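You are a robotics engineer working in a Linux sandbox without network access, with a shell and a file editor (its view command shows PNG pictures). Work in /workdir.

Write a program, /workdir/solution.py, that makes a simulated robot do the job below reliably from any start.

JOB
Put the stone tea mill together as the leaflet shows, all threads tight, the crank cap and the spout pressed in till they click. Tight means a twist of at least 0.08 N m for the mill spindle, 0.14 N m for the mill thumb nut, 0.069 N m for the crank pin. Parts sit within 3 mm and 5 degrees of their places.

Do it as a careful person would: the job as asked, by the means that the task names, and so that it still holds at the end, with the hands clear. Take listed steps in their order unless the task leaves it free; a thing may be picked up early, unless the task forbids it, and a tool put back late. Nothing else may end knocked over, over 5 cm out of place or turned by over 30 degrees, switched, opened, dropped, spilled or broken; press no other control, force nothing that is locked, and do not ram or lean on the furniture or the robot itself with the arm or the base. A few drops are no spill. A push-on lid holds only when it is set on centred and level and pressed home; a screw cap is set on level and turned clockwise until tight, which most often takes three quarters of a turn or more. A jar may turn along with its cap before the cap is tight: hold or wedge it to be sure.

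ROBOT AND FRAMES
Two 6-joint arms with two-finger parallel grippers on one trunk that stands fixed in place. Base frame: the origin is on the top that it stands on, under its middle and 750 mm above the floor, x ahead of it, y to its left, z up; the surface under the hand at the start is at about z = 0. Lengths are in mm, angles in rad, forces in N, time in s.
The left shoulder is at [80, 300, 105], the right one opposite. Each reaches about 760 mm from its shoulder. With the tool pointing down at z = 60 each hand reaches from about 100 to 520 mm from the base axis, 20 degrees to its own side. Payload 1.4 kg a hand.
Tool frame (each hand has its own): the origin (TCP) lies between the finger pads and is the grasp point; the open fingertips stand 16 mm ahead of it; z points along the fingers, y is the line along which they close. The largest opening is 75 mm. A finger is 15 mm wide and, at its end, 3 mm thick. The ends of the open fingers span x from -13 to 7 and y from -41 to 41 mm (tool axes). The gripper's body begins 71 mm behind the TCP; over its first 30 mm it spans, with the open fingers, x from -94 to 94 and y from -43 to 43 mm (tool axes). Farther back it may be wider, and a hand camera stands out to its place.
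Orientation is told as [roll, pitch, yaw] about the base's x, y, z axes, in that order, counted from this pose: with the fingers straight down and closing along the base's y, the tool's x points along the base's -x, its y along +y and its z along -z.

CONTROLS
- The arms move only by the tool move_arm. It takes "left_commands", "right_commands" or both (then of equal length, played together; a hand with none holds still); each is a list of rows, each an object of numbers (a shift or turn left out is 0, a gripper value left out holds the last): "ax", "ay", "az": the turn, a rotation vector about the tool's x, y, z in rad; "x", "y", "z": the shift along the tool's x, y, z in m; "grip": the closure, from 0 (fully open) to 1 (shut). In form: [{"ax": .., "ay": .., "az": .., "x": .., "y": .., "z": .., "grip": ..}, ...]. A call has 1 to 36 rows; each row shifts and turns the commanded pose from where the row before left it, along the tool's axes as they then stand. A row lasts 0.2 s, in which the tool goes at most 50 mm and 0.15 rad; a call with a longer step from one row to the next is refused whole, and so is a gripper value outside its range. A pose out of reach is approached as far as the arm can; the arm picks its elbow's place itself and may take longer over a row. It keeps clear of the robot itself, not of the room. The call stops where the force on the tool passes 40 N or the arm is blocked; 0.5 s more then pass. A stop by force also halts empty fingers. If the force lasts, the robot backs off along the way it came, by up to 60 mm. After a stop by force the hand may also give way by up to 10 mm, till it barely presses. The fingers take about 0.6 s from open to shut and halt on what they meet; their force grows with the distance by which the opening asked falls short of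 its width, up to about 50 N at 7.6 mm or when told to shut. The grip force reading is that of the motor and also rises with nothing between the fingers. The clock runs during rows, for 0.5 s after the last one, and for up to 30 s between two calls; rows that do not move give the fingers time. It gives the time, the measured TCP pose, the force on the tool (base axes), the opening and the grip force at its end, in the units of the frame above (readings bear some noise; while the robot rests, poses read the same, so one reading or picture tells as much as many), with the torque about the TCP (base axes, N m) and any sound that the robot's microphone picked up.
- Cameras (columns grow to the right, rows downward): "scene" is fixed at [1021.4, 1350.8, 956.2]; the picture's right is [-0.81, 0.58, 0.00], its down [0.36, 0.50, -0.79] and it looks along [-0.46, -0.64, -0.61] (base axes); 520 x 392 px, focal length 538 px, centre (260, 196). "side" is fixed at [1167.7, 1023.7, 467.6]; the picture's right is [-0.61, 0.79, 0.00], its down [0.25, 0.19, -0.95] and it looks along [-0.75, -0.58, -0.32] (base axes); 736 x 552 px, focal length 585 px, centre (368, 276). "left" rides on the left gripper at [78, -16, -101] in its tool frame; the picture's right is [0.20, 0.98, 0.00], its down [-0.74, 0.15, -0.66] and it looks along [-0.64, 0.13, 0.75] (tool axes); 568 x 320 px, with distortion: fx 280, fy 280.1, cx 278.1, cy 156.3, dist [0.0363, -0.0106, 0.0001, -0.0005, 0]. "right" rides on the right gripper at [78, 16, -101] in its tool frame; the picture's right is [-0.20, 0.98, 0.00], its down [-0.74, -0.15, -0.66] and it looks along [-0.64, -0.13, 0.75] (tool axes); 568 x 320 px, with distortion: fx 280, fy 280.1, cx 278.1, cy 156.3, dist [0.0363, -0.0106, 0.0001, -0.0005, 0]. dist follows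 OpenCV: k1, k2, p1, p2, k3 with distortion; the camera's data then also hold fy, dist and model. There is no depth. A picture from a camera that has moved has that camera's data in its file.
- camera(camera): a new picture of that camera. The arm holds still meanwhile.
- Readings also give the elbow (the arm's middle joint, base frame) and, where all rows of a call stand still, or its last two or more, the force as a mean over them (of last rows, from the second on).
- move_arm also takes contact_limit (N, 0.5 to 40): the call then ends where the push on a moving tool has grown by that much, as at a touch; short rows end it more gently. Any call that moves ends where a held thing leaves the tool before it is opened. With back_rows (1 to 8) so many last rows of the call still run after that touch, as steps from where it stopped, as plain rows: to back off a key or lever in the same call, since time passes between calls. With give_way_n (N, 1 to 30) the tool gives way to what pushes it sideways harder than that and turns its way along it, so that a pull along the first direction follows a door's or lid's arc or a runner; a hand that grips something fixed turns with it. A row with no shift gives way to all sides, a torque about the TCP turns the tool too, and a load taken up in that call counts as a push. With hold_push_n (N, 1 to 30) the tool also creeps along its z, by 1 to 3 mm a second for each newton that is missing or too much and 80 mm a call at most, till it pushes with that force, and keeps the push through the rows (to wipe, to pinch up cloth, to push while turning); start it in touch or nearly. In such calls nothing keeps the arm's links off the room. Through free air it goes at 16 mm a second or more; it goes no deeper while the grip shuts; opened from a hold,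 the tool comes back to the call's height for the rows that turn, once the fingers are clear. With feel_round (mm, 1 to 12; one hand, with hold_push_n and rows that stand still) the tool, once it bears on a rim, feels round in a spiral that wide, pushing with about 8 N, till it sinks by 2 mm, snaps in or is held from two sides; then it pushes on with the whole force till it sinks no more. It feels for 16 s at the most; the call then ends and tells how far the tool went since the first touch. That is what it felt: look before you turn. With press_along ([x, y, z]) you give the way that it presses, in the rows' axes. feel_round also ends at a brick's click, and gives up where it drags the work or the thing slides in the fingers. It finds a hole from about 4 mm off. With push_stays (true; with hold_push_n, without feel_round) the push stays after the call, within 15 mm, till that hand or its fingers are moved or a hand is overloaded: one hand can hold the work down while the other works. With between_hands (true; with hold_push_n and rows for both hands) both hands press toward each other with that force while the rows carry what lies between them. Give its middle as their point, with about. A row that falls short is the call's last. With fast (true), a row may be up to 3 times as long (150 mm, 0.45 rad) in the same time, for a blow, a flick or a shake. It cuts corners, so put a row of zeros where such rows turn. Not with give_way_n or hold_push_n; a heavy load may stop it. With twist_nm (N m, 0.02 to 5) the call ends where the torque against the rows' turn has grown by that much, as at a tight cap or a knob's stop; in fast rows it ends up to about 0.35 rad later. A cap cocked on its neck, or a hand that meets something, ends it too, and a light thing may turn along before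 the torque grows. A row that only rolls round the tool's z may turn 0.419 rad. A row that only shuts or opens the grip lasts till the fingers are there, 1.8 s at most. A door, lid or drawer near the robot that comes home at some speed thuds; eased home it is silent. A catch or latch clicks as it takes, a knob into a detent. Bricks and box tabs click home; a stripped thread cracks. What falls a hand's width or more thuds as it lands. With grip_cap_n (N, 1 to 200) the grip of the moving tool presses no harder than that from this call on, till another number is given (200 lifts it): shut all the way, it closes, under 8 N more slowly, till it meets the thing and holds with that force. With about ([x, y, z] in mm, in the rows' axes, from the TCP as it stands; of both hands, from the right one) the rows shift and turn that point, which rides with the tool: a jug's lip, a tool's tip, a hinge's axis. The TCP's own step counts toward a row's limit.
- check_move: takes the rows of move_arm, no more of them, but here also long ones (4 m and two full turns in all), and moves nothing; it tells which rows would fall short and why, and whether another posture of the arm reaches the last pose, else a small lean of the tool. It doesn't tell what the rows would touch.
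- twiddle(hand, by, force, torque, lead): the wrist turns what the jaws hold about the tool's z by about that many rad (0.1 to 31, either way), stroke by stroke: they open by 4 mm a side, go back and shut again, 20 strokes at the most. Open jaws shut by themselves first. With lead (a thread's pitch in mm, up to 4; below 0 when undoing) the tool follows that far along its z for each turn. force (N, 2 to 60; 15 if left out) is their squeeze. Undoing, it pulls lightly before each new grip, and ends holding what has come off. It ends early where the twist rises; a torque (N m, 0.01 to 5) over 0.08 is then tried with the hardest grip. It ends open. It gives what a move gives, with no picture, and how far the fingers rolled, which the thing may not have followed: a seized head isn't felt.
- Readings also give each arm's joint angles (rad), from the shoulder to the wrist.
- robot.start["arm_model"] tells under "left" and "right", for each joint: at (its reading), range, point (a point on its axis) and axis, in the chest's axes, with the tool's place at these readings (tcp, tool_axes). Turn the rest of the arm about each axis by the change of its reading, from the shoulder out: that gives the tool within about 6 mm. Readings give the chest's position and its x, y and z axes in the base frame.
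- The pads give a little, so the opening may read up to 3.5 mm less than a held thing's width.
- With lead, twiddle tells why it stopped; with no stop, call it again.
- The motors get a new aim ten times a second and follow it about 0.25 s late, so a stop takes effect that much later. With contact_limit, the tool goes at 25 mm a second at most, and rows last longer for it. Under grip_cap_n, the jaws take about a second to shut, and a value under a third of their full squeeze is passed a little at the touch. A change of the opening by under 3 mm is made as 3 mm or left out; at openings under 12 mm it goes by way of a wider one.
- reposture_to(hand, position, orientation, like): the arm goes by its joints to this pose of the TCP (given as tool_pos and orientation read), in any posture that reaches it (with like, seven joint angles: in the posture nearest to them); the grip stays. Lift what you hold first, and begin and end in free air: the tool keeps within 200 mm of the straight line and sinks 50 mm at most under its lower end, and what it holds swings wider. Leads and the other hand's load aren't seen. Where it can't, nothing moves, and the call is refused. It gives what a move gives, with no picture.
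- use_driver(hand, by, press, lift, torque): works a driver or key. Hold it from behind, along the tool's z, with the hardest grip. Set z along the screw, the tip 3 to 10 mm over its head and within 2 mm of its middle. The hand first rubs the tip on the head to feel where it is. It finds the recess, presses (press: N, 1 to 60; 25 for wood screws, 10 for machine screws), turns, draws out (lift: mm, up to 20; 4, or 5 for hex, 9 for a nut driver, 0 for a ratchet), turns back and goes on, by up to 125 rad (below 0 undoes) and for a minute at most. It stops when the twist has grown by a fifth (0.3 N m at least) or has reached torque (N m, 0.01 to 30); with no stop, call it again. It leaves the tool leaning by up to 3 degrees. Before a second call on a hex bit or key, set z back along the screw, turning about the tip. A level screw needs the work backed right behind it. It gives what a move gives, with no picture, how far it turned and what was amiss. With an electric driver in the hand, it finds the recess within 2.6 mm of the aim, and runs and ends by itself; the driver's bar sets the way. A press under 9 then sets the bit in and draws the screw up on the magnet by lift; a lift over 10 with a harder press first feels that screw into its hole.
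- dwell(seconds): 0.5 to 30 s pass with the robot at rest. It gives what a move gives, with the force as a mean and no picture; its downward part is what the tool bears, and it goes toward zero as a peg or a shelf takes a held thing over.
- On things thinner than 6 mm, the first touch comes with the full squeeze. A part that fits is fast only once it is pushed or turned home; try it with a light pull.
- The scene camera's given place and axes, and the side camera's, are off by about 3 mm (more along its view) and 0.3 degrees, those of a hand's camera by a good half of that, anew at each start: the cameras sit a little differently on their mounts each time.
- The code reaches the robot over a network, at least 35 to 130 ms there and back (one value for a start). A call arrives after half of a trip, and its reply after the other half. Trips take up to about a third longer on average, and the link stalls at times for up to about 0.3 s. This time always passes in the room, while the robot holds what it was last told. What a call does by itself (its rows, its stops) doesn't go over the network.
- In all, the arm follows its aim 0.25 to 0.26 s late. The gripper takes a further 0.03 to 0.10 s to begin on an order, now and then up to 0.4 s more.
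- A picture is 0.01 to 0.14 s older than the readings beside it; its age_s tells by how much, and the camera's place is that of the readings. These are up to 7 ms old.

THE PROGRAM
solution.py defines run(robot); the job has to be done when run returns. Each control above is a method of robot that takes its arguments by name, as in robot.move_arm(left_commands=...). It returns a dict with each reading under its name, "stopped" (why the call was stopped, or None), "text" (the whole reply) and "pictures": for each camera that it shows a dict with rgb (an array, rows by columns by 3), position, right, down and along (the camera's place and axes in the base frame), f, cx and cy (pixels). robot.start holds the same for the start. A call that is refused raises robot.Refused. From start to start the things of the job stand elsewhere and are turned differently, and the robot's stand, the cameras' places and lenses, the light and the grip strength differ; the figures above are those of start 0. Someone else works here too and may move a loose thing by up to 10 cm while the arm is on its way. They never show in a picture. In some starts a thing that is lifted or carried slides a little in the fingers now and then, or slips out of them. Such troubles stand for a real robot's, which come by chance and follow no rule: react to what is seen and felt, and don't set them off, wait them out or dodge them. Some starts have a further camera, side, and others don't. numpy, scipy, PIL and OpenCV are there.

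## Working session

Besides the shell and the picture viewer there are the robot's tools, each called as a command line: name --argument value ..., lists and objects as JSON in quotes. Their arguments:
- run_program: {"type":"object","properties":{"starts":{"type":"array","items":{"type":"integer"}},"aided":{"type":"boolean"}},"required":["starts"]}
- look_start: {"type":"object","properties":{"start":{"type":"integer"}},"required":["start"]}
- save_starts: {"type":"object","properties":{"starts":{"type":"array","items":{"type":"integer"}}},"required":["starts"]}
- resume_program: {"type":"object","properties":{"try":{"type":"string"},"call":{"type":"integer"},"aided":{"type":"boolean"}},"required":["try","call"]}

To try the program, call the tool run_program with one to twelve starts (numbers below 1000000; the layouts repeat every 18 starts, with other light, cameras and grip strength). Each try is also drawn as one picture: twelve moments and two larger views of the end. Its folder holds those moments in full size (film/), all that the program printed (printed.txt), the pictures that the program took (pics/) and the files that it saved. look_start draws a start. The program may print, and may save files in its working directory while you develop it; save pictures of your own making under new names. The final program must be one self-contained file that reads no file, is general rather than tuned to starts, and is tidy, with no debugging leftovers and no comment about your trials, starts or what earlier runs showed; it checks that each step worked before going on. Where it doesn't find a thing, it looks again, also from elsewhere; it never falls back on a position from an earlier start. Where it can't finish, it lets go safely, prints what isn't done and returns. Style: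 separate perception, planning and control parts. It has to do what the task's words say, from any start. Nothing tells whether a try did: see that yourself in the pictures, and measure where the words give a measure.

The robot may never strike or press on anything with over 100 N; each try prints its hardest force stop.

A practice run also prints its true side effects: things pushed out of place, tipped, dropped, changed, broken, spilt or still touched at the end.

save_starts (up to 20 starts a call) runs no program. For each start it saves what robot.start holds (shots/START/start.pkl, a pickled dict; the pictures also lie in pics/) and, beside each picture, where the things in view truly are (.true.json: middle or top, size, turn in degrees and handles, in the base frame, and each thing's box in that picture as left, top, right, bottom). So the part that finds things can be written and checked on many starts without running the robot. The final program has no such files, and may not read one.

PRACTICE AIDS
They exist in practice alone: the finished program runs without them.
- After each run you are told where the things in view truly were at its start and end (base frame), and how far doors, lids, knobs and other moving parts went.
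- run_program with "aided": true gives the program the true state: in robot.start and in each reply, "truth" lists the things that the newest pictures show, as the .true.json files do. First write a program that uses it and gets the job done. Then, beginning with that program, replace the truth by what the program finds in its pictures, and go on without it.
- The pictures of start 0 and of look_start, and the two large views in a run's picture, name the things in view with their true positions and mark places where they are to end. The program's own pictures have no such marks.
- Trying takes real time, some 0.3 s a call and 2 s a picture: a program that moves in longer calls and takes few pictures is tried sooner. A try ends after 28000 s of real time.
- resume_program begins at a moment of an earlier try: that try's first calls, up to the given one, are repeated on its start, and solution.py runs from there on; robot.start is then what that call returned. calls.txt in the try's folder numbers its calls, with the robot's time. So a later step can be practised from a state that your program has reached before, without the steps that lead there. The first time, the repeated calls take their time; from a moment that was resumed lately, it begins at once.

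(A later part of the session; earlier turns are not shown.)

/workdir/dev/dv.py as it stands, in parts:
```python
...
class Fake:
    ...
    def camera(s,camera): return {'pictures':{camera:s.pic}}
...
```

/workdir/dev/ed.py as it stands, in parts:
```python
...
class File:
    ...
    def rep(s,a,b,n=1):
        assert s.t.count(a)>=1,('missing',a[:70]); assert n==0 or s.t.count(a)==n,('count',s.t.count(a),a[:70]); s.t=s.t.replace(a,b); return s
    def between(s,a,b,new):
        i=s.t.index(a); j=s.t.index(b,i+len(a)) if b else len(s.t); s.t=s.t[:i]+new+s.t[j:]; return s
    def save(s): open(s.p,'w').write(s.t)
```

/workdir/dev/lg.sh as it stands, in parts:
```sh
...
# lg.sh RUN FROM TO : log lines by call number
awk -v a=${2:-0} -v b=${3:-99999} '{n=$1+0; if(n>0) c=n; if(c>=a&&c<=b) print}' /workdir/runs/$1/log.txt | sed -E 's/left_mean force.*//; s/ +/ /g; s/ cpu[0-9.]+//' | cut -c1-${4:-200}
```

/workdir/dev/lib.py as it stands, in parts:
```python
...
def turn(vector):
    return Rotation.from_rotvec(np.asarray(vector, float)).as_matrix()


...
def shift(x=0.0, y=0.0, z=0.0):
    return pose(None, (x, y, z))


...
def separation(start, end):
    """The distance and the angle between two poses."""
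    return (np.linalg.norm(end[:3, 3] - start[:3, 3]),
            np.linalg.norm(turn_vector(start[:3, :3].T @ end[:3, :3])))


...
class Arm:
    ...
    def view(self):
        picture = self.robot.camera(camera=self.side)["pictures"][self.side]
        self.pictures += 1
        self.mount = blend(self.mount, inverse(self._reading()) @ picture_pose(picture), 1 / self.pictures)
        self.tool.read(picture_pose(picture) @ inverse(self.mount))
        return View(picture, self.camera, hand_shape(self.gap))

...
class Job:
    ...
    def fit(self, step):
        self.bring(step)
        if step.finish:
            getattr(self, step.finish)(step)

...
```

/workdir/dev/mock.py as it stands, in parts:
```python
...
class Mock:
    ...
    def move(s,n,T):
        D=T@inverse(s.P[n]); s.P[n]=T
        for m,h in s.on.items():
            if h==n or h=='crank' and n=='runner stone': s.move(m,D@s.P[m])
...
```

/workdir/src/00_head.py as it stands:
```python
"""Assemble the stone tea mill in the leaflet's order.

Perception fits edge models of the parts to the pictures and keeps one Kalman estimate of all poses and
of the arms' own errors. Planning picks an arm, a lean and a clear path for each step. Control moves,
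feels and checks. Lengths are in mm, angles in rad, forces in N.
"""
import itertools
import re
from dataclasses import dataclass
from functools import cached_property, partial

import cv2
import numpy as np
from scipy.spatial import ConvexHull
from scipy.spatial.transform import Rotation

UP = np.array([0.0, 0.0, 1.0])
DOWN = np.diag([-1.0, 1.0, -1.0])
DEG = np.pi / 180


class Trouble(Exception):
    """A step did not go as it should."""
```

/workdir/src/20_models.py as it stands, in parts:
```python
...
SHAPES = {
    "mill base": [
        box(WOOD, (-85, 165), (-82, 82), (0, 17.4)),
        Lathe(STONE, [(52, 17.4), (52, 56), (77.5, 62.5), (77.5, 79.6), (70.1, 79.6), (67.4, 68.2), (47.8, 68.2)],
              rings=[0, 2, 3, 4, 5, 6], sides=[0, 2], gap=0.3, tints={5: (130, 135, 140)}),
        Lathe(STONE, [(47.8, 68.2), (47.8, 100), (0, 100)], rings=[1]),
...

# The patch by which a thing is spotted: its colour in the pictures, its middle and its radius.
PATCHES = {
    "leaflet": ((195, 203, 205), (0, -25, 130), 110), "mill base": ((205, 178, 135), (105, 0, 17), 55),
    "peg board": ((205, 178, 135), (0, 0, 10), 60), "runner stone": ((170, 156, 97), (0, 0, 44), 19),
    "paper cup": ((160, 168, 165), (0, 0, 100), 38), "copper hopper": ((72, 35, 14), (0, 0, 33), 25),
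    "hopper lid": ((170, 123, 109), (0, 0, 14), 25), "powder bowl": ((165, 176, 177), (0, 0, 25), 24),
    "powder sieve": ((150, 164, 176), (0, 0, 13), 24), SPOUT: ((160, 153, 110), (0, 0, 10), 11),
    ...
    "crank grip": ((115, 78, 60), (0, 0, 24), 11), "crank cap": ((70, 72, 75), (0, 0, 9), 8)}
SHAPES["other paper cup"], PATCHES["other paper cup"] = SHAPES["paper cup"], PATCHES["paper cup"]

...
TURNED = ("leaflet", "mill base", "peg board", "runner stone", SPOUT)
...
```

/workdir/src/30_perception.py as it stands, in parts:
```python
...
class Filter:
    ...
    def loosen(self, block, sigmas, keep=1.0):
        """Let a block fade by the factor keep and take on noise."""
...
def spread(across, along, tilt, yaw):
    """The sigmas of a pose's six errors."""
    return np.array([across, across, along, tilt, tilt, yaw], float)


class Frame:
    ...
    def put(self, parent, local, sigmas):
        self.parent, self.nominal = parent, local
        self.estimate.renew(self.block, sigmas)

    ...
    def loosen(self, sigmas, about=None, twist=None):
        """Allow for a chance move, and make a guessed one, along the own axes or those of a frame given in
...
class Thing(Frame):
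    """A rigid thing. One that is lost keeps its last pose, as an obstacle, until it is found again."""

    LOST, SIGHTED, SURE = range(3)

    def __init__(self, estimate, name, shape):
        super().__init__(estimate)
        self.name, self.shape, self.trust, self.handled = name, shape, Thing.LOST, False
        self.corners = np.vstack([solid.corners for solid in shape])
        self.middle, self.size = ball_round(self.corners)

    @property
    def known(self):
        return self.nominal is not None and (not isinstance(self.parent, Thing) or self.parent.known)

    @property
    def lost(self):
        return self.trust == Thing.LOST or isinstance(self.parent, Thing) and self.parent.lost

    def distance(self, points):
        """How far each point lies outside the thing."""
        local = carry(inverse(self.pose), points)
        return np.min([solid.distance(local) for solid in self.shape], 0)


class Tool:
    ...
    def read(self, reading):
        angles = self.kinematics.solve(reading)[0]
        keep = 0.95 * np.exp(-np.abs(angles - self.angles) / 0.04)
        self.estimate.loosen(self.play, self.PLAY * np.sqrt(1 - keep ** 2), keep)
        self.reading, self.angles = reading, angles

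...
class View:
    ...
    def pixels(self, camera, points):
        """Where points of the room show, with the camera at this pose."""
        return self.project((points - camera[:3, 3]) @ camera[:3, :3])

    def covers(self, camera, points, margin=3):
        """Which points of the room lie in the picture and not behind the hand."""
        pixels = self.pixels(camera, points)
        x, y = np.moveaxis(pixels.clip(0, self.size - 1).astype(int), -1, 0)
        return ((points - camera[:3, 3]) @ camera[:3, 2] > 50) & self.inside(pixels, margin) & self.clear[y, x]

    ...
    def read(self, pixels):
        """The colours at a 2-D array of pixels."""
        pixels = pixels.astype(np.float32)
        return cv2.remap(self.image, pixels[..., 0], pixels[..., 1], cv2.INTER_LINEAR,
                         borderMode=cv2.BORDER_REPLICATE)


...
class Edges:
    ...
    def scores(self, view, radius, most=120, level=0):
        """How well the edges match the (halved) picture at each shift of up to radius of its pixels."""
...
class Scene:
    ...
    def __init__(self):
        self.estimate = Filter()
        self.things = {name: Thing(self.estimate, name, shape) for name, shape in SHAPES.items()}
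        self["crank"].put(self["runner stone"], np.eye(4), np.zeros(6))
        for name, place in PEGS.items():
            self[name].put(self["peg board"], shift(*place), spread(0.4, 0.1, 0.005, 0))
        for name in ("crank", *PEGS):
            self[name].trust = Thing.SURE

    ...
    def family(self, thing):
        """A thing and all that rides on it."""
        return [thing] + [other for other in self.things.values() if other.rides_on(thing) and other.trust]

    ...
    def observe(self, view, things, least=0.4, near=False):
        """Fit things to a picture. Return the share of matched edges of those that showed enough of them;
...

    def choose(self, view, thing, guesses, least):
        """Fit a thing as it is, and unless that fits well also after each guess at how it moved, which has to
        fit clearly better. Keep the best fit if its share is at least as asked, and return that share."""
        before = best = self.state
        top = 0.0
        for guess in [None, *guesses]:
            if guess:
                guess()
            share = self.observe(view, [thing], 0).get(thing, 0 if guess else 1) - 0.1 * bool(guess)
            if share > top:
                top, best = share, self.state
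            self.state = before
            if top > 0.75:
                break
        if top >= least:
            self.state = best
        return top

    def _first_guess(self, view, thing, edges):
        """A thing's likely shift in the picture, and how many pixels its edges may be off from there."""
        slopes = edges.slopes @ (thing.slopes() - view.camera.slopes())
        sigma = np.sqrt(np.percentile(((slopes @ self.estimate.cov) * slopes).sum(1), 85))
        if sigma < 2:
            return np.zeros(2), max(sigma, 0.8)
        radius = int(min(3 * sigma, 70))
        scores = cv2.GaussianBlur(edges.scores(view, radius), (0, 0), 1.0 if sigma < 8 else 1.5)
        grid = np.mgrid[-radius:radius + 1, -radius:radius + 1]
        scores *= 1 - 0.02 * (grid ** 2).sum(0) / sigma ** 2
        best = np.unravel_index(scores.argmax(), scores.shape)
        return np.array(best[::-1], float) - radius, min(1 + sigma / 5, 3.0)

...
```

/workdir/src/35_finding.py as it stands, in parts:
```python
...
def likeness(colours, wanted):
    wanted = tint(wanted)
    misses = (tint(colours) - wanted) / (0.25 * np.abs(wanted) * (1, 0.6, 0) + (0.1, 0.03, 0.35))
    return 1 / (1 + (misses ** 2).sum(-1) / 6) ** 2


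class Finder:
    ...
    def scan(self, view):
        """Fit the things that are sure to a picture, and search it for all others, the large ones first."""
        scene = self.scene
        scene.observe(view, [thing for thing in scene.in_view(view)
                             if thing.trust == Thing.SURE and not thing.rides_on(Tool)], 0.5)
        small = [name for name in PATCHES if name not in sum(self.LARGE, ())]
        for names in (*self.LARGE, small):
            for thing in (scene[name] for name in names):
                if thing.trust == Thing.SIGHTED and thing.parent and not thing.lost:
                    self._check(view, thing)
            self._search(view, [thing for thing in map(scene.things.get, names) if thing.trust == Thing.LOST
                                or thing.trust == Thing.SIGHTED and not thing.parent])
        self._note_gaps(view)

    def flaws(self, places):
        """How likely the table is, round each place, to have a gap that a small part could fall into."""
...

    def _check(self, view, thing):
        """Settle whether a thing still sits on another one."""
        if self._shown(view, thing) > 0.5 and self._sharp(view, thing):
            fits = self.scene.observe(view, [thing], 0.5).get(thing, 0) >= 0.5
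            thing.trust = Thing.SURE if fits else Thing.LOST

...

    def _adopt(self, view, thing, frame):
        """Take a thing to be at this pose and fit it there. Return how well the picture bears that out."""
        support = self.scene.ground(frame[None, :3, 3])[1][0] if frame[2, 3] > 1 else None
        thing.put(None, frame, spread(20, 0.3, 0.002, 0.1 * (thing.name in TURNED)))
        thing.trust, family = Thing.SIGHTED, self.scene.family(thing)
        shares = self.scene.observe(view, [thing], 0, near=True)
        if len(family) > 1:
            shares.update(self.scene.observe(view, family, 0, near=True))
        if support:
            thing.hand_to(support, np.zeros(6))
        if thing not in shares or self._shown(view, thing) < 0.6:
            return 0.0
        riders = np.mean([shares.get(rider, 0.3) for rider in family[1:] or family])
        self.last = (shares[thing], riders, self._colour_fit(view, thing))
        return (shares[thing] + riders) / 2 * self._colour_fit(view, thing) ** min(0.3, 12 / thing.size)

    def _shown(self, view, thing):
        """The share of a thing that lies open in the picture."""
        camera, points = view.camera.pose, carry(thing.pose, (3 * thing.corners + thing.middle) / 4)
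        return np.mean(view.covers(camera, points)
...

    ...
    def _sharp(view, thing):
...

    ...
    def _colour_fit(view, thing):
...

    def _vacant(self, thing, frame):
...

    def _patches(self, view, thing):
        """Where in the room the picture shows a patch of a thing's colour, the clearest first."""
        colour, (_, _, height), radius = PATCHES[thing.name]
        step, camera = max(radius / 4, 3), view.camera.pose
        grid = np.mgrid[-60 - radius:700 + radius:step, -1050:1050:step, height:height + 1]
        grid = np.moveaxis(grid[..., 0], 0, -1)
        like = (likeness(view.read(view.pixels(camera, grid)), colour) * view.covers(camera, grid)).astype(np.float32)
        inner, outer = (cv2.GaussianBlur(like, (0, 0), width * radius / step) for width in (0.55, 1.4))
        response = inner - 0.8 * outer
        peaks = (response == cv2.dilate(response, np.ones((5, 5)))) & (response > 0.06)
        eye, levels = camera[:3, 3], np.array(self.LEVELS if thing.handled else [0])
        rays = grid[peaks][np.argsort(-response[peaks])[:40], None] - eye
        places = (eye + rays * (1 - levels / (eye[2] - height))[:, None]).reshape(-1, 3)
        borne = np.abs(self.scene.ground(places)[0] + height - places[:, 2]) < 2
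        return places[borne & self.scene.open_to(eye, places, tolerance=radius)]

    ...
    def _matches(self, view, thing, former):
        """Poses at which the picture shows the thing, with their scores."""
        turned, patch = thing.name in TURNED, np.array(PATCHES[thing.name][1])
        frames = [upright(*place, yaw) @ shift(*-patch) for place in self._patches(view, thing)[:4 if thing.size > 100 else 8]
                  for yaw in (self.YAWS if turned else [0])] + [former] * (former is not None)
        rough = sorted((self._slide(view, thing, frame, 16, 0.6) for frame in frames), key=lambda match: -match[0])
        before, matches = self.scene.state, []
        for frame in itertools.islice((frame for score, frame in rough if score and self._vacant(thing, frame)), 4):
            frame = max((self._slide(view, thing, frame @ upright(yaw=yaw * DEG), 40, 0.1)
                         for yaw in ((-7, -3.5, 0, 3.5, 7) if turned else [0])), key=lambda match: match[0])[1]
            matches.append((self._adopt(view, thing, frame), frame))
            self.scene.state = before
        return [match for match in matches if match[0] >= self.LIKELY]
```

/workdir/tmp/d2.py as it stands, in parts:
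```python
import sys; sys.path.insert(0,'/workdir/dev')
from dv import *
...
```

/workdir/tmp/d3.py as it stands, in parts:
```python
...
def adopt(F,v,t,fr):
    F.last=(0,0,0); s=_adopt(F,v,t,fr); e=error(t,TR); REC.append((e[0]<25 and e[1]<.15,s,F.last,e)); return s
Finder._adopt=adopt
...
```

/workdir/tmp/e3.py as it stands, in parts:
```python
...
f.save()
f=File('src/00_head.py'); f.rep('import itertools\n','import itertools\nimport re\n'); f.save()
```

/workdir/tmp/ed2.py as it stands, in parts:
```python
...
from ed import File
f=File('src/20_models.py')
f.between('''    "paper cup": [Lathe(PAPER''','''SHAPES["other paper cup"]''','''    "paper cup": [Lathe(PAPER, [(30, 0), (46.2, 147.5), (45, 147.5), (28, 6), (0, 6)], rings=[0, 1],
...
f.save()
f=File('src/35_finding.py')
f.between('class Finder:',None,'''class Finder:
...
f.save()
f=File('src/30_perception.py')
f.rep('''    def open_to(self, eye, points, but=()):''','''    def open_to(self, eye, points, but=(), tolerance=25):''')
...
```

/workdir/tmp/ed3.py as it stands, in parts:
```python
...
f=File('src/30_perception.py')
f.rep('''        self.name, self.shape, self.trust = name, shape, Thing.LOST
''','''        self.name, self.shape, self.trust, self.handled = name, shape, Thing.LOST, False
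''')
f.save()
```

View /workdir/tmp/gaps.png

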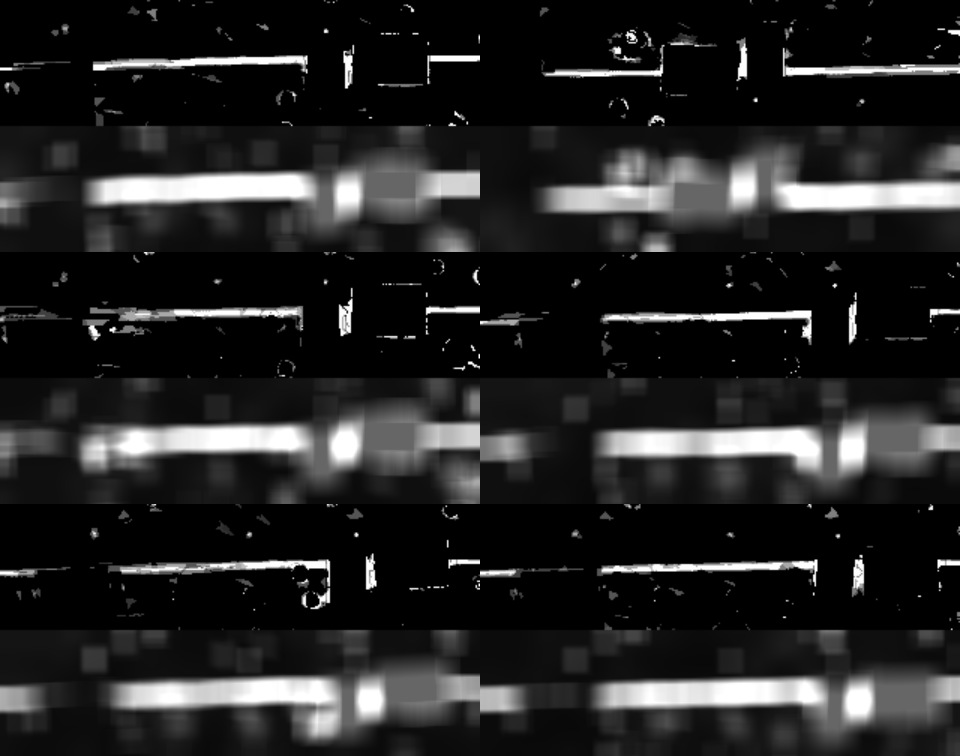

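View /workdir/tmp/sv19.jpg

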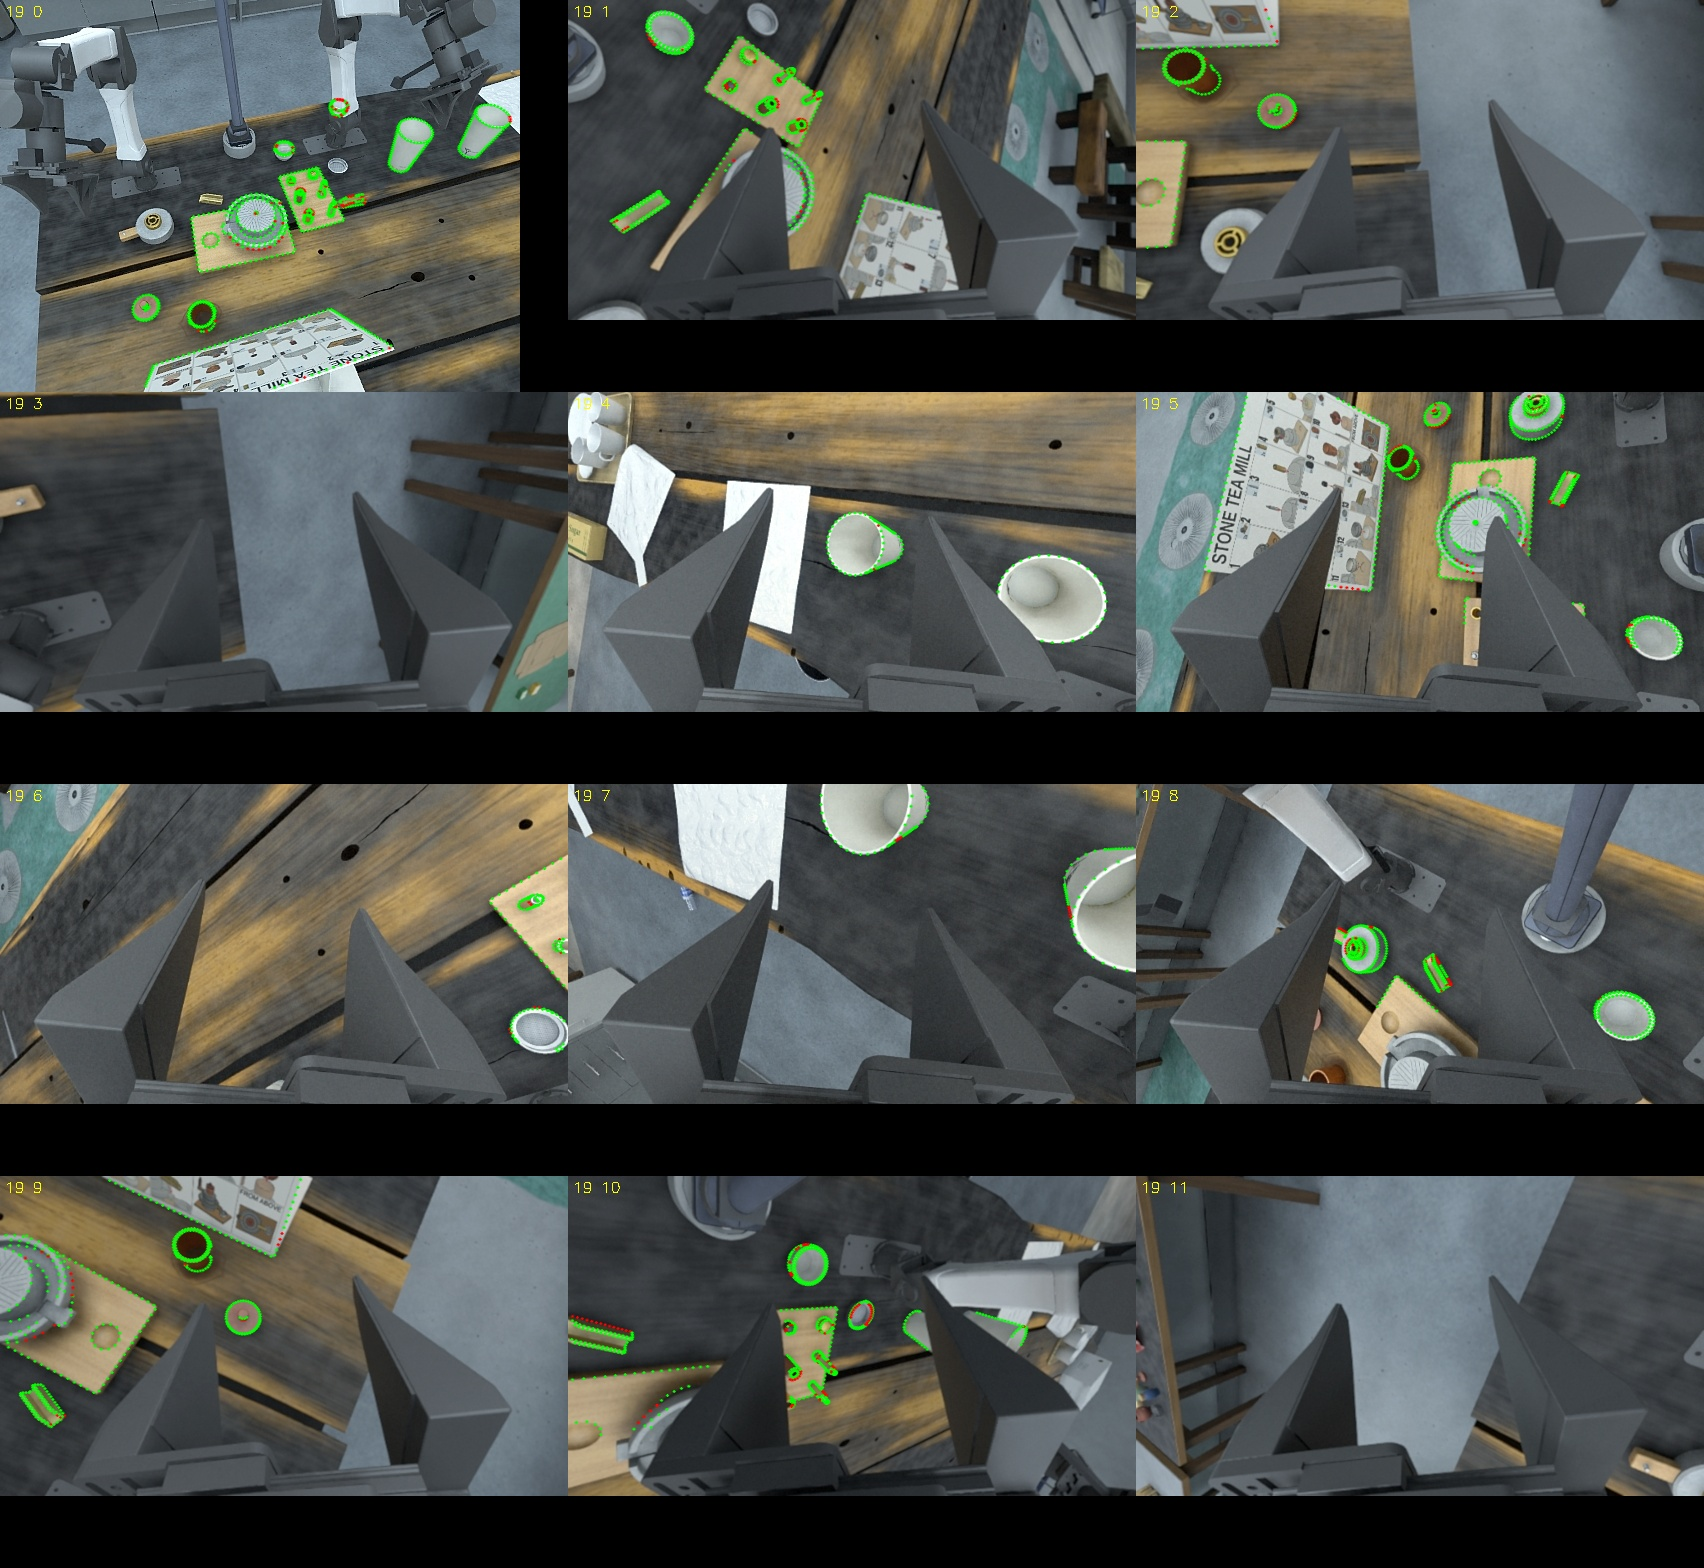

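```bash
cd /workdir && for s in 32 19 25 26; do echo "--- cap $s"; awk '/===== 6/,/===== 7/' runs/013_start$s/log.txt | awk '/set_on.travel/,/press.travel|TROUBLE/' | sed -E 's/ +/ /g; s/ cpu[0-9.]+//' | cut -c1-200 ; done; grep -h DONE runs/013_start{19,25,26,32}/log.txt | cut -c1-150 | grep -E "pin|grip|nut"
```

```text
--- cap 32
 557 973.2 l set_on.travel n18 p(267,384,232) lag(-0.8,-0.1,2.1) F(1,-1,2) Tz0.06 g19.1/27 rel(-0.2,0.4,30.1)(-0.1,0.3) 
 558 look set_on.look cam(0.1,0.0,0.1) stone=0.66 nut=0.83 pin=0.72 grip=0.85 hopper=0.84 spout=0.96
 558 look look.choose cam(-0.0,-0.0,-0.0) cap=0.65
 558 look look.choose cam(-0.0,-0.0,-0.0) cap=0.71
 558 look look.choose cam(-0.0,-0.0,0.0) cap=0.73
 558 look look.choose cam(-0.0,0.0,-0.0) cap=0.69 cap(-2.0,-1.0,0.5)
 558 look look.choose cam(-0.0,-0.0,0.0) cap=0.67
 558 look look.choose cam(0.0,0.0,-0.0) cap=0.70 cap(-1.9,-0.9,-0.3)
 558 look look.choose cam(-0.0,0.0,-0.0) cap=0.30 cap(-2.3,-1.0,3.0)
 558 look look.choose cam(0.0,-0.0,-0.0) cap=0.55
 558 look look.choose cam(-0.0,-0.0,-0.0) base=1.00
 559 975.5 l line_up.go n1 p(269,385,216) lag(-0.2,0.0,0.9) F(1,-1,1) Tz0.03 g19.1/27 rel(0.1,-0.7,13.8)(0.1,-0.4) 
 560 look set_on.look cam(0.2,0.0,-0.0) base=0.92 stone=0.69 nut=0.77 pin=0.61 grip=0.85 hopper=0.86 spout=0.96
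 560 look look.choose cam(-0.0,0.0,-0.0) cap=0.69
 560 look look.choose cam(-0.0,0.0,-0.0) cap=0.69
 560 look look.choose cam(-0.0,0.0,0.0) cap=0.67
 560 look look.choose cam(0.0,0.0,-0.0) cap=0.69
 560 look look.choose cam(-0.0,-0.0,0.0) cap=0.67
 560 look look.choose cam(0.0,0.0,0.0) cap=0.70
 560 look look.choose cam(-0.0,-0.0,-0.0) cap=0.36 cap(-0.2,-0.2,4.2)
 560 look look.choose cam(0.0,-0.0,-0.0) cap=0.57 cap(0.0,0.1,-1.7)
 561 977.7 l line_up.go n1 p(268,386,214) lag(0.1,0.6,0.7) F(0,-0,-0) Tz0.03 g19.1/28 rel(0.4,-0.3,11.9)(0.1,-0.2) 
 562 979.2 l set_on.slide n4 p(268,385,209) lag(0.3,-0.0,5.9) F(-0,-0,3) Tz0.01 g19.1/28 rel(-0.2,-0.6,6.9)(-0.5,1.3) 
 563 980.0 l line_up.go n1 p(267,385,209) lag(-0.3,0.0,-1.5) F(-1,-1,-2) Tz0.06 g19.1/27 rel(-0.0,0.8,7.1)(0.5,-1.0) 
 564 980.8 l settle.slide n1 p(269,385,217) lag(0.1,-0.1,-1.6) F(-0,-1,-2) Tz-0.01 g19.1/27 rel(-0.1,-0.3,14.8)(0.7,-1.0) 
 565 look set_on.look cam(0.3,0.2,-0.1) base=0.92 stone=0.68 nut=0.77 pin=0.69 grip=0.90 hopper=0.89 spout=1.00
 565 look look.choose cam(-0.0,-0.0,0.0) cap=0.61
 565 look look.choose cam(0.0,0.0,0.0) cap=0.63
 565 look look.choose cam(0.0,0.0,0.0) cap=0.62
 565 look look.choose cam(0.0,-0.0,0.0) cap=0.65
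 565 look look.choose cam(-0.0,-0.0,0.0) cap=0.42
 565 look look.choose cam(0.0,-0.0,-0.0) cap=0.68
 565 look look.choose cam(-0.0,-0.0,-0.0) cap=0.27 cap(-0.9,-0.5,1.7)
 565 look look.choose cam(0.0,-0.0,-0.0) cap=0.42 cap(-0.4,-0.1,-1.6)
 566 983.1 l line_up.go n1 p(269,385,215) lag(0.7,-0.3,-0.3) F(1,1,1) Tz-0.02 g19.1/27 rel(-0.4,-0.7,13.4)(0.1,-0.1) 
 567 983.9 l settle.slide n1 p(268,385,216) lag(1.0,-0.5,-0.0) F(0,-0,-0) Tz0.05 g19.1/27 rel(-0.2,-0.3,13.7)(0.1,-0.0) 
 568 985.5 l set_on.slide n5 p(268,386,209) lag(1.5,0.2,5.2) F(0,-0,4) Tz-0.01 g19.1/27 rel(0.7,-0.7,6.7)(-0.4,0.9) 
 569 986.6 l set_on.slide n2 p(269,385,207) lag(2.7,-0.0,12.4) F(0,-0,4) Tz0.03 g19.1/27 rel(0.6,-2.1,5.7)(-0.9,2.1) 
 570 987.6 l let_go.open n1 p(271,386,201) lag(4.1,0.8,6.4) F(-0,-0,1) Tz0.01 g34.1/0 
 571 989.1 l let_go.go n4 p(239,372,231) lag(0.4,0.4,-2.4) F(-0,0,-0) Tz-0.01 g34.1/0 
 572 look bring.look cam(0.3,0.3,0.2) base=0.92 stone=0.74 crank=0.92 nut=0.78 pin=0.21 grip=0.76 hopper=0.82
 572 look look.choose cam(-0.0,-0.0,0.0) cap=0.85 cap(0.1,0.3,-4.7)
 574 992.4 l press.travel n7 p(254,377,251) lag(-0.4,-1.5,-1.2) F(-1,-0,-1) Tz0.00 g0.0/30 
--- cap 19
 583 1004.0 r set_on.travel n17 p(321,41,233) lag(-1.0,0.8,3.9) F(1,1,2) Tz-0.05 g18.9/29 rel(-0.7,-1.0,32.1)(0.3,-0.3) 
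 584 look set_on.look cam(0.5,-0.3,0.5) pin=0.72 grip=0.70 cup=0.74
 584 look look.choose cam(0.0,0.0,0.0) cap=0.51
 584 look look.choose cam(-0.0,-0.0,-0.0) cap=0.33 cap(-0.5,-0.4,2.4)
 584 look look.choose cam(-0.0,-0.0,-0.0) cap=0.56 cap(0.9,1.5,2.3)
 584 look look.choose cam(-0.0,-0.0,-0.0) cap=0.47 cap(-2.2,-2.7,1.7)
 584 look look.choose cam(-0.0,-0.0,0.0) cap=0.40 cap(2.8,4.2,-1.9)
 584 look look.choose cam(-0.0,-0.0,-0.0) cap=0.46 cap(-2.5,-3.3,1.2)
 584 look look.choose cam(-0.0,-0.0,0.0) cap=0.39 cap(2.5,3.7,-1.6)
 584 look look.choose cam(-0.0,-0.0,-0.0) cap=0.49 cap(-2.7,-3.8,0.7)
 584 look look.choose cam(0.0,0.0,0.0)
 585 1006.2 r line_up.go n1 p(321,42,214) lag(-0.8,1.8,1.6) F(2,2,2) Tz0.02 g18.9/29 rel(-1.1,0.3,12.4)(-0.1,-0.1) 
 586 1007.0 r settle.slide n1 p(321,41,213) lag(-0.6,1.9,-2.4) F(-1,-2,-2) Tz0.04 g18.9/29 rel(-0.0,0.1,11.0)(-0.3,0.1) 
 587 1007.8 r settle.slide n1 p(321,41,219) lag(-1.1,1.5,-0.3) F(-0,-1,-0) Tz0.07 g18.9/29 rel(0.2,-0.4,17.0)(-0.1,-0.0) 
 588 look set_on.look cam(-0.0,0.2,0.2) pin=0.71 grip=0.83 cup=0.77
 588 look look.choose cam(-0.0,0.0,0.0) cap=0.53
 588 look look.choose cam(-0.0,-0.0,0.0) cap=0.52
 588 look look.choose cam(0.0,0.0,0.0) cap=0.47
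 588 look look.choose cam(-0.0,-0.0,-0.0) cap=0.51
 588 look look.choose cam(0.0,0.0,0.0) cap=0.39
 588 look look.choose cam(-0.0,-0.0,-0.0) cap=0.36 cap(-1.5,-2.1,0.5)
 588 look look.choose cam(0.0,0.0,0.0) cap=0.42
 588 look look.choose cam(0.0,0.0,0.0) cap=0.54 cap(-0.3,-0.5,4.8)
 589 1009.8 r line_up.go n1 p(321,41,217) lag(-1.0,2.2,3.4) F(1,-0,0) Tz0.03 g18.9/29 rel(-0.7,0.1,15.5)(0.1,-0.0) 
 590 1010.6 r settle.slide n1 p(322,40,212) lag(-0.4,1.6,1.3) F(1,2,2) Tz-0.06 g18.9/29 rel(0.8,0.4,9.8)(-0.4,0.3) 
 591 1011.5 r settle.slide n1 p(321,41,211) lag(-0.8,1.4,0.5) F(-0,0,1) Tz0.01 g18.9/29 rel(0.2,-0.4,8.9)(-0.5,0.4) 
 592 1012.3 r settle.slide n1 p(320,41,213) lag(-1.8,1.4,-0.3) F(1,1,1) Tz0.02 g18.9/29 rel(-0.1,-1.0,11.1)(-0.3,0.3) 
 593 1013.8 r set_on.slide n4 p(321,42,208) lag(-1.5,2.4,4.9) F(2,0,3) Tz-0.01 g18.9/29 rel(-1.1,-0.6,6.0)(0.1,-0.0) 
 594 1014.8 r set_on.slide n2 p(322,42,207) lag(-0.3,2.6,12.2) F(0,1,3) Tz0.01 g18.9/29 rel(-1.7,0.7,5.1)(1.1,-0.5) 
 595 1015.8 r let_go.open n1 p(321,41,202) lag(-1.3,1.4,7.3) F(0,-0,0) Tz-0.01 g34.1/0 heard: thud
 596 1017.3 r let_go.go n4 p(303,15,232) lag(-1.9,1.9,-1.5) F(-1,-0,-2) Tz0.00 g34.1/0 
 597 look bring.look cam(-0.5,0.8,0.1) crank=0.55 nut=0.91 pin=0.74 grip=0.89 cup=0.76
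 597 look look.choose cam(-0.0,-0.0,0.0) cap=0.24 cap(0.6,0.3,1.7)
 597 look look.choose cam(0.0,0.0,-0.0) cap=0.21 cap(-0.9,4.4,2.2)
TROUBLE crank cap the crank cap isn't where it was call 597
--- cap 25
 542 921.7 r set_on.travel n18 p(321,-287,235) lag(1.4,-0.6,2.3) F(1,-0,2) Tz0.02 g18.5/30 rel(0.5,1.7,30.7)(-0.1,-0.8) 
 543 look set_on.look cam(0.0,0.1,0.1) stone=0.78 crank=0.85 nut=0.65 pin=0.74 grip=0.82 hopper=0.79 lid=0.76
 543 look look.choose cam(0.0,0.0,-0.0) cap=0.75
 543 look look.choose cam(0.0,0.0,-0.0) cap=0.82
 543 look look.choose cam(0.0,0.0,-0.0) cap=0.79
 543 look look.choose cam(0.0,0.0,-0.0) cap=0.82
 543 look look.choose cam(0.0,0.0,-0.0) cap=0.78
 543 look look.choose cam(0.0,-0.0,-0.0) cap=0.74 cap(-1.0,-0.0,-1.9)
 543 look look.choose cam(0.0,-0.0,-0.0) cap=0.65 cap(2.2,0.1,0.3)
 543 look look.choose cam(0.0,-0.0,-0.0) cap=0.72 cap(-1.8,0.0,-2.1)
 543 look look.choose cam(0.0,-0.0,-0.0) base=1.00
 544 923.8 r line_up.go n1 p(320,-287,216) lag(1.7,-1.2,-0.3) F(1,0,2) Tz0.00 g18.5/30 rel(0.4,0.0,12.3)(-0.1,1.3) 
 545 924.6 r settle.slide n1 p(319,-286,217) lag(1.1,-0.8,-2.1) F(0,-0,-2) Tz0.02 g18.5/30 rel(-0.3,-0.6,13.2)(-0.1,1.3) 
 546 look set_on.look cam(-0.0,-0.1,-0.0) base=1.00 sleeve=0.50 stone=0.77 crank=0.81 nut=0.71 pin=0.83 grip=0.80 hopper=0.82 lid=0.73
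 546 look look.choose cam(0.0,0.0,0.0) cap=0.82
 547 926.0 r line_up.go n1 p(320,-286,218) lag(2.4,-1.4,-0.1) F(1,-0,1) Tz-0.01 g18.5/30 rel(-0.3,1.0,14.2)(-0.2,0.0) 
 548 926.8 r settle.slide n1 p(318,-285,217) lag(1.5,-0.7,-0.8) F(0,0,2) Tz-0.02 g18.5/29 rel(-0.6,-1.0,13.5)(-0.2,0.1) 
 549 927.6 r settle.slide n1 p(319,-286,218) lag(1.2,-0.5,-0.7) F(1,0,1) Tz0.03 g18.5/30 rel(-0.3,-0.3,13.6)(-0.2,0.0) 
 550 929.2 r set_on.slide n5 p(319,-286,210) lag(1.5,-0.8,4.7) F(-0,-0,3) Tz0.00 g18.5/30 rel(-0.0,0.5,6.4)(-0.0,-1.0) 
 551 930.2 r set_on.slide n2 p(320,-286,209) lag(2.0,-0.8,12.4) F(-1,1,8) Tz0.01 g18.5/30 rel(-0.2,1.5,5.7)(0.3,-2.5) 
 552 931.6 r let_go.open n1 p(319,-286,210) lag(1.3,-0.5,13.0) F(-1,0,1) Tz0.02 g33.7/0 heard: thud, thud
 553 933.0 r let_go.go n4 p(301,-286,243) lag(1.6,-1.7,-0.9) F(-1,0,-2) Tz-0.01 g33.7/0 
 554 look bring.look cam(0.1,-0.1,0.0) base=1.00 sleeve=0.47 stone=0.82 crank=0.71 nut=0.80 pin=0.94 grip=0.92 hopper=0.74 lid=0.77
 554 look look.choose cam(-0.0,0.0,0.0) cap=0.31
 554 look look.choose cam(-0.0,-0.0,-0.0) cap=0.28 cap(6.3,1.1,1.8)
TROUBLE crank cap the crank cap isn't where it was call 554
--- cap 26
DONE mill spindle call 149 t 302 in mill (0.0,-0.0,100.0) tilt 0.4 yaw -15 misfit (0.0,0.0,0.4) | truth ([318.0, -33.0, 130.0], 0, -109.0)
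DONE mill thumb nut call 387 t 688 in mill (-0.5,0.3,146.2) tilt 1.0 yaw -30 misfit (0.1,0.6,1.0) | truth ([318.0, -33.0, 156.0], 0, -123.0)
DONE crank pin call 546 t 957 in mill (-79.8,4.5,126.0) tilt 0.3 yaw -17 misfit (0.7,1.9,0.2) | truth ([327.0, 47.0, 159.0], 0, -113.0)
DONE crank grip call 570 t 985 in mill (-81.2,5.7,137.9) tilt 1.3 yaw 30 misfit (1.6,-0.3,1.3) | truth ([327.0, 47.0, 160.0], 0, -64.0)
DONE mill spindle call 150 t 289 in mill (0.1,-0.2,99.8) tilt 0.1 yaw -45 misfit (0.2,-0.2,0.1) | truth ([301.0, -363.0, 130.0], 0, -139.0)
DONE mill thumb nut call 362 t 629 in mill (0.3,0.0,146.0) tilt 1.4 yaw -60 misfit (0.1,0.3,1.3) | truth ([301.0, -363.0, 156.0], 0, -153.0)
DONE crank pin call 505 t 876 in mill (-76.5,21.4,126.7) tilt 0.0 yaw -59 misfit (0.7,2.3,0.2) | truth ([327.0, -288.0, 159.0], 0, -153.0)
DONE crank grip call 529 t 903 in mill (-76.7,22.9,137.2) tilt 0.1 yaw -15 misfit (1.5,-1.8,0.2) | truth ([326.0, -288.0, 160.0], 0, -108.0)
DONE mill spindle call 154 t 284 in mill (-0.2,-0.1,99.6) tilt 0.8 yaw -15 misfit (0.2,-0.4,0.8) | truth ([297.0, -103.0, 130.0], 0, -107.0)
DONE mill thumb nut call 385 t 638 in mill (-0.3,0.4,146.2) tilt 0.8 yaw -45 misfit (0.7,0.1,0.7) | truth ([297.0, -103.0, 156.0], 0, -137.0)
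DONE crank pin call 528 t 866 in mill (-79.4,-5.9,126.1) tilt 0.6 yaw -25 misfit (0.6,1.8,0.7) | truth ([294.0, -23.0, 159.0], 0, -118.0)
DONE crank grip call 557 t 898 in mill (-82.4,-4.4,137.5) tilt 1.9 yaw 45 misfit (3.4,-0.9,1.8) | truth ([294.0, -23.0, 160.0], 0, -47.0)
DONE mill spindle call 161 t 333 in mill (0.0,0.1,100.3) tilt 0.5 yaw 30 misfit (0.1,0.3,0.6) | truth ([289.0, 468.0, 130.0], 0, 116.0)
DONE mill thumb nut call 388 t 695 in mill (0.4,-0.0,146.6) tilt 1.5 yaw 45 misfit (0.3,0.5,1.4) | truth ([289.0, 468.0, 156.0], 0, 131.0)
DONE crank pin call 517 t 925 in mill (-79.2,10.6,126.7) tilt 0.2 yaw 36 misfit (0.7,2.2,0.2) | truth ([274.0, 389.0, 159.0], 0, 122.0)
DONE crank grip call 542 t 953 in mill (-78.4,9.0,138.4) tilt 1.2 yaw 16 misfit (1.6,-0.4,1.1) | truth ([274.0, 389.0, 160.0], 0, 101.0)
```

```bash
cd /workdir && cat > tmp/e1.py <<'E'
import sys; sys.path.insert(0,'/workdir/dev')
from ed import File
f=File('src/00_head.py')
f.rep('import re\n','import re\nfrom collections import Counter\n')
f.rep('from scipy.spatial import ConvexHull','from scipy.spatial import ConvexHull, Delaunay')
f.t+='''

class Blocked(Trouble):
    """An arm could not make a move."""
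'''
f.save()

f=File('src/20_models.py')
f.rep('''# The patch by which a thing is spotted: its colour in the pictures, its middle and its radius.
''','''# The patch by which a thing is spotted: its colour in the pictures, its middle and its radius.
''')
f.rep('"runner stone": ((170, 156, 97), (0, 0, 44), 19)','"runner stone": ((172, 182, 192), (0, 0, 36), 48)')
f.rep('''SHAPES["other paper cup"], PATCHES''','''CORES = {"runner stone": ((170, 156, 97), 19)}
SHAPES["other paper cup"], PATCHES''')
f.rep('its middle and its radius.\n','its middle and its radius.\n# A core is a smaller patch of another colour within it.\n')
f.save()

f=File('src/30_perception.py')
f.rep('''    """A rigid thing. One that is lost keeps its last pose, as an obstacle, until it is found again."""''',
'''    """A rigid thing. One that is lost keeps its last pose, as an obstacle, until it is found again. Its haunts
    are the places on other things that are made for it, as pairs of a thing and a pose on it."""''')
f.rep('''        self.name, self.shape, self.trust, self.handled = name, shape, Thing.LOST, False
''','''        self.name, self.shape, self.trust = name, shape, Thing.LOST
        self.handled, self.haunts = False, []
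''')
f.rep('''            self[name].put(self["peg board"], shift(*place), spread(0.4, 0.1, 0.005, 0))
''','''            self[name].haunts.append((self["peg board"], shift(*place)))
            self[name].put(*self[name].haunts[0], spread(0.4, 0.1, 0.005, 0))
''')
f.between('    def choose(self','    def _first_guess','''    def choose(self, view, things, guesses, least):
        """Fit things as they are, and unless that fits well also after each guess at how they moved, which has
        to fit clearly better. Keep the best fit if its share is at least as asked, and return that share;
        1 if the picture doesn't show them."""
        before = best = self.state
        top = 0.0
        for guess in [None, *guesses]:
            if guess:
                guess()
            shares = list(self.observe(view, things, 0).values()) or [0 if guess else 1]
            if np.mean(shares) - 0.1 * bool(guess) > top:
                top, best = np.mean(shares) - 0.1 * bool(guess), self.state
            self.state = before
            if top > 0.75:
                break
        if top >= least:
            self.state = best
        return top

''')
f.save()

f=File('src/35_finding.py')
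f.between('        for names in (*self.LARGE, small):','        self._note_gaps','''        for names in (*self.LARGE, small):
            things = [scene[name] for name in names]
            for thing in things:
                if thing.trust == Thing.LOST:
                    self._try_haunts(view, thing)
            self._search(view, [thing for thing in things if thing.trust < Thing.SURE])
        if scene["crank"].trust < Thing.SURE and not scene["crank"].lost:
            self._find_crank(view)
''')
f.between('    def _check(self','    def _adopt','''    def _try_haunts(self, view, thing):
        before = self.scene.state
        for host, local in thing.haunts:
            if not host.lost:
                thing.put(host, local, spread(1, 2, 0.02, 0.03 * (thing.name in TURNED)))
                thing.trust = Thing.SURE
                if self._shown(view, thing) > 0.5 and self._sharp(view, thing):
                    share = self.scene.observe(view, [thing], 0).get(thing, 0)
                    if share * self._colour_fit(view, thing) ** 0.2 > self.LIKELY:
                        return
                self.scene.state = before

    def _find_crank(self, view):
        """Try the runner at every turn."""
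        scene, runner, crank = self.scene, self.scene["runner stone"], self.scene["crank"]
        before, fits = scene.state, []
        for swing in np.arange(-180, 180, 10) * DEG:
            runner.loosen(spread(0, 0, 0, 0.05), twist=np.r_[0, 0, 0, 0, 0, swing])
            if self._shown(view, crank) > 0.4:
                shares = scene.observe(view, scene.family(crank), 0)
                fits.append((np.mean(list(shares.values()) or [0]), scene.state))
            scene.state = before
        share, state = max(fits, key=lambda fit: fit[0], default=(0, before))
        if share >= self.CERTAIN and self._sharp(view, runner):
            scene.state, crank.trust = state, Thing.SURE

    def _search(self, view, things):
        """Let the things compete for the places at which the picture shows one of them. A thing that was
        sighted before keeps its pose, unless the picture shows it better or shows that it isn't there."""
        former = {thing: thing.pose for thing in things if thing.trust}
        sharp = [thing for thing in former if self._sharp(view, thing)]
        expected = [thing for thing in sharp if self._shown(view, thing) > 0.9]
        for thing in things:
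            thing.trust = Thing.LOST
        claims = [(0, thing, None) for thing in former if thing not in expected]
        for thing in things:
            for score, frame in self._matches(view, thing, former.get(thing)):
                stays = thing in former and separation(former[thing], frame)[0] < 50
                better = (thing not in former or thing in expected or score > self.scores.get(thing, 0)
                          or stays and thing in sharp and score >= self.CERTAIN)
                if better or stays:
                    claims.append((score + 0.01 * (thing in former) * (1 if stays else -1), thing,
                                   frame if better else None))
        for _, thing, frame in sorted(claims, key=lambda claim: -claim[0]):
            if thing.trust == Thing.LOST and self._vacant(thing, thing.pose if frame is None else frame):
                thing.trust = Thing.SIGHTED
                if frame is not None:
                    self.scores[thing] = self._adopt(view, thing, frame)
                    if self.scores[thing] >= self.CERTAIN and self._sharp(view, thing):
                        thing.trust = Thing.SURE

''')
f.rep("        self.last = (shares[thing], riders, self._colour_fit(view, thing))\n","")
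f.between('        like = (likeness','        peaks =','''        colours, covered = view.read(view.pixels(camera, grid)), view.covers(camera, grid)
        responses = []
        for wanted, size in [(colour, radius)] + ([CORES[thing.name]] if thing.name in CORES else []):
            like = (likeness(colours, wanted) * covered).astype(np.float32)
            inner, outer = (cv2.GaussianBlur(like, (0, 0), width * size / step) for width in (0.55, 1.4))
            responses.append(np.maximum(inner - 0.8 * outer, 0))
        response = np.prod(responses, 0) ** (1 / len(responses))
''')
f.rep('step, camera = max(radius / 4, 3), view.camera.pose','step, camera = max(radius / (8 if thing.name in CORES else 4), 3), view.camera.pose')
f.rep('[:4 if thing.size > 100 else 8]','[:5 if turned else 10]')
f.save()
E
python3 tmp/e1.py && ./build.sh && sed -i 's/F.last=(0,0,0); s=_adopt(F,v,t,fr);/s=_adopt(F,v,t,fr); F.last=(0,0,F._colour_fit(v,t));/' tmp/d3.py && (OMP_NUM_THREADS=1 timeout 560 python3 tmp/d3.py runner > tmp/o1.txt & OMP_NUM_THREADS=1 timeout 560 python3 tmp/d2.py 19 23 24 25 26 27 > tmp/o2.txt; wait; cat tmp/o1.txt; grep -B1 cpu tmp/o2.txt)
```

```text
runner  scene n12  missed [] score[0.65 0.75 0.82] share[0. 0. 0.] riders[0. 0. 0.] colour[0.6  0.68 0.8 ]
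runner  far   n10  missed [] score[0.56 0.75 0.79] share[0. 0. 0.] riders[0. 0. 0.] colour[0.26 0.61 0.78]
runner  near  n5   missed [(26, 3), (31, 6)] score[0.71 0.76 0.84] share[0. 0. 0.] riders[0. 0. 0.] colour[0.85 0.87 0.9 ]
   false [(32, 0, 0.72, 0, 0.94), (25, 0, 0.71, 0, 0.91), (32, 5, 0.71, 0, 0.86), (22, 0, 0.71, 0, 0.73), (23, 3, 0.61, 0, 0.77), (22, 7, 0.61, 1, 0.77)]
19 10 r leafl:!0.94 base:!0.91 board:!0.91 stone:?0.84 cup:!0.97 hoppe:?0.78 lid:?0.98 bowl:!0.82 sieve:?0.88 spout:?0.91 cup:!0.94 WRONG(213,692,0)
   cpu 26
--
23 10 l leafl:!0.93 base:!0.95 board:!0.89 stone:?0.77 cup:!0.92 hoppe:!0.88 lid:?0.88 bowl:?0.79 sieve:?0.77 spout:?0.76 cup:!0.97
   cpu 28
--
24  7 r leafl:!0.92 base:!0.94 board:!0.92 stone:?0.79 cup:!0.93 hoppe:?0.93 lid:?0.83 bowl:?0.86 sieve:?0.91 spout:?0.79 cup:!0.99
   cpu 25
--
25 11 r leafl:!0.99 base:!0.95 board:!0.92 stone:?0.91 cup:!0.95 hoppe:?0.80 lid:?0.94 bowl:!0.88 sieve:!0.98 spout:!0.88 cup:!0.69
   cpu 22
--
26 11 r leafl:!0.96 base:!0.92 board:!0.95 stone:!0.85 cup:!0.96 hoppe:?0.84 lid:?0.94 bowl:?0.88 sieve:?0.84 spout:?0.84 cup:!0.93 WRONG(208,644,0)
   cpu 19
--
27  6 r leafl:!0.94 base:!0.92 board:!0.91 stone:?0.80 cup:!0.88 hoppe:!0.84 lid:?0.81 bowl:?0.97 sieve:?0.98 spout:?0.74 cup:!0.96
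   cpu 28[ WARN:0@26.327] global loadsave.cpp:1063 imwrite_ Unsupported depth image for selected encoder is fallbacked to CV_8U.
```

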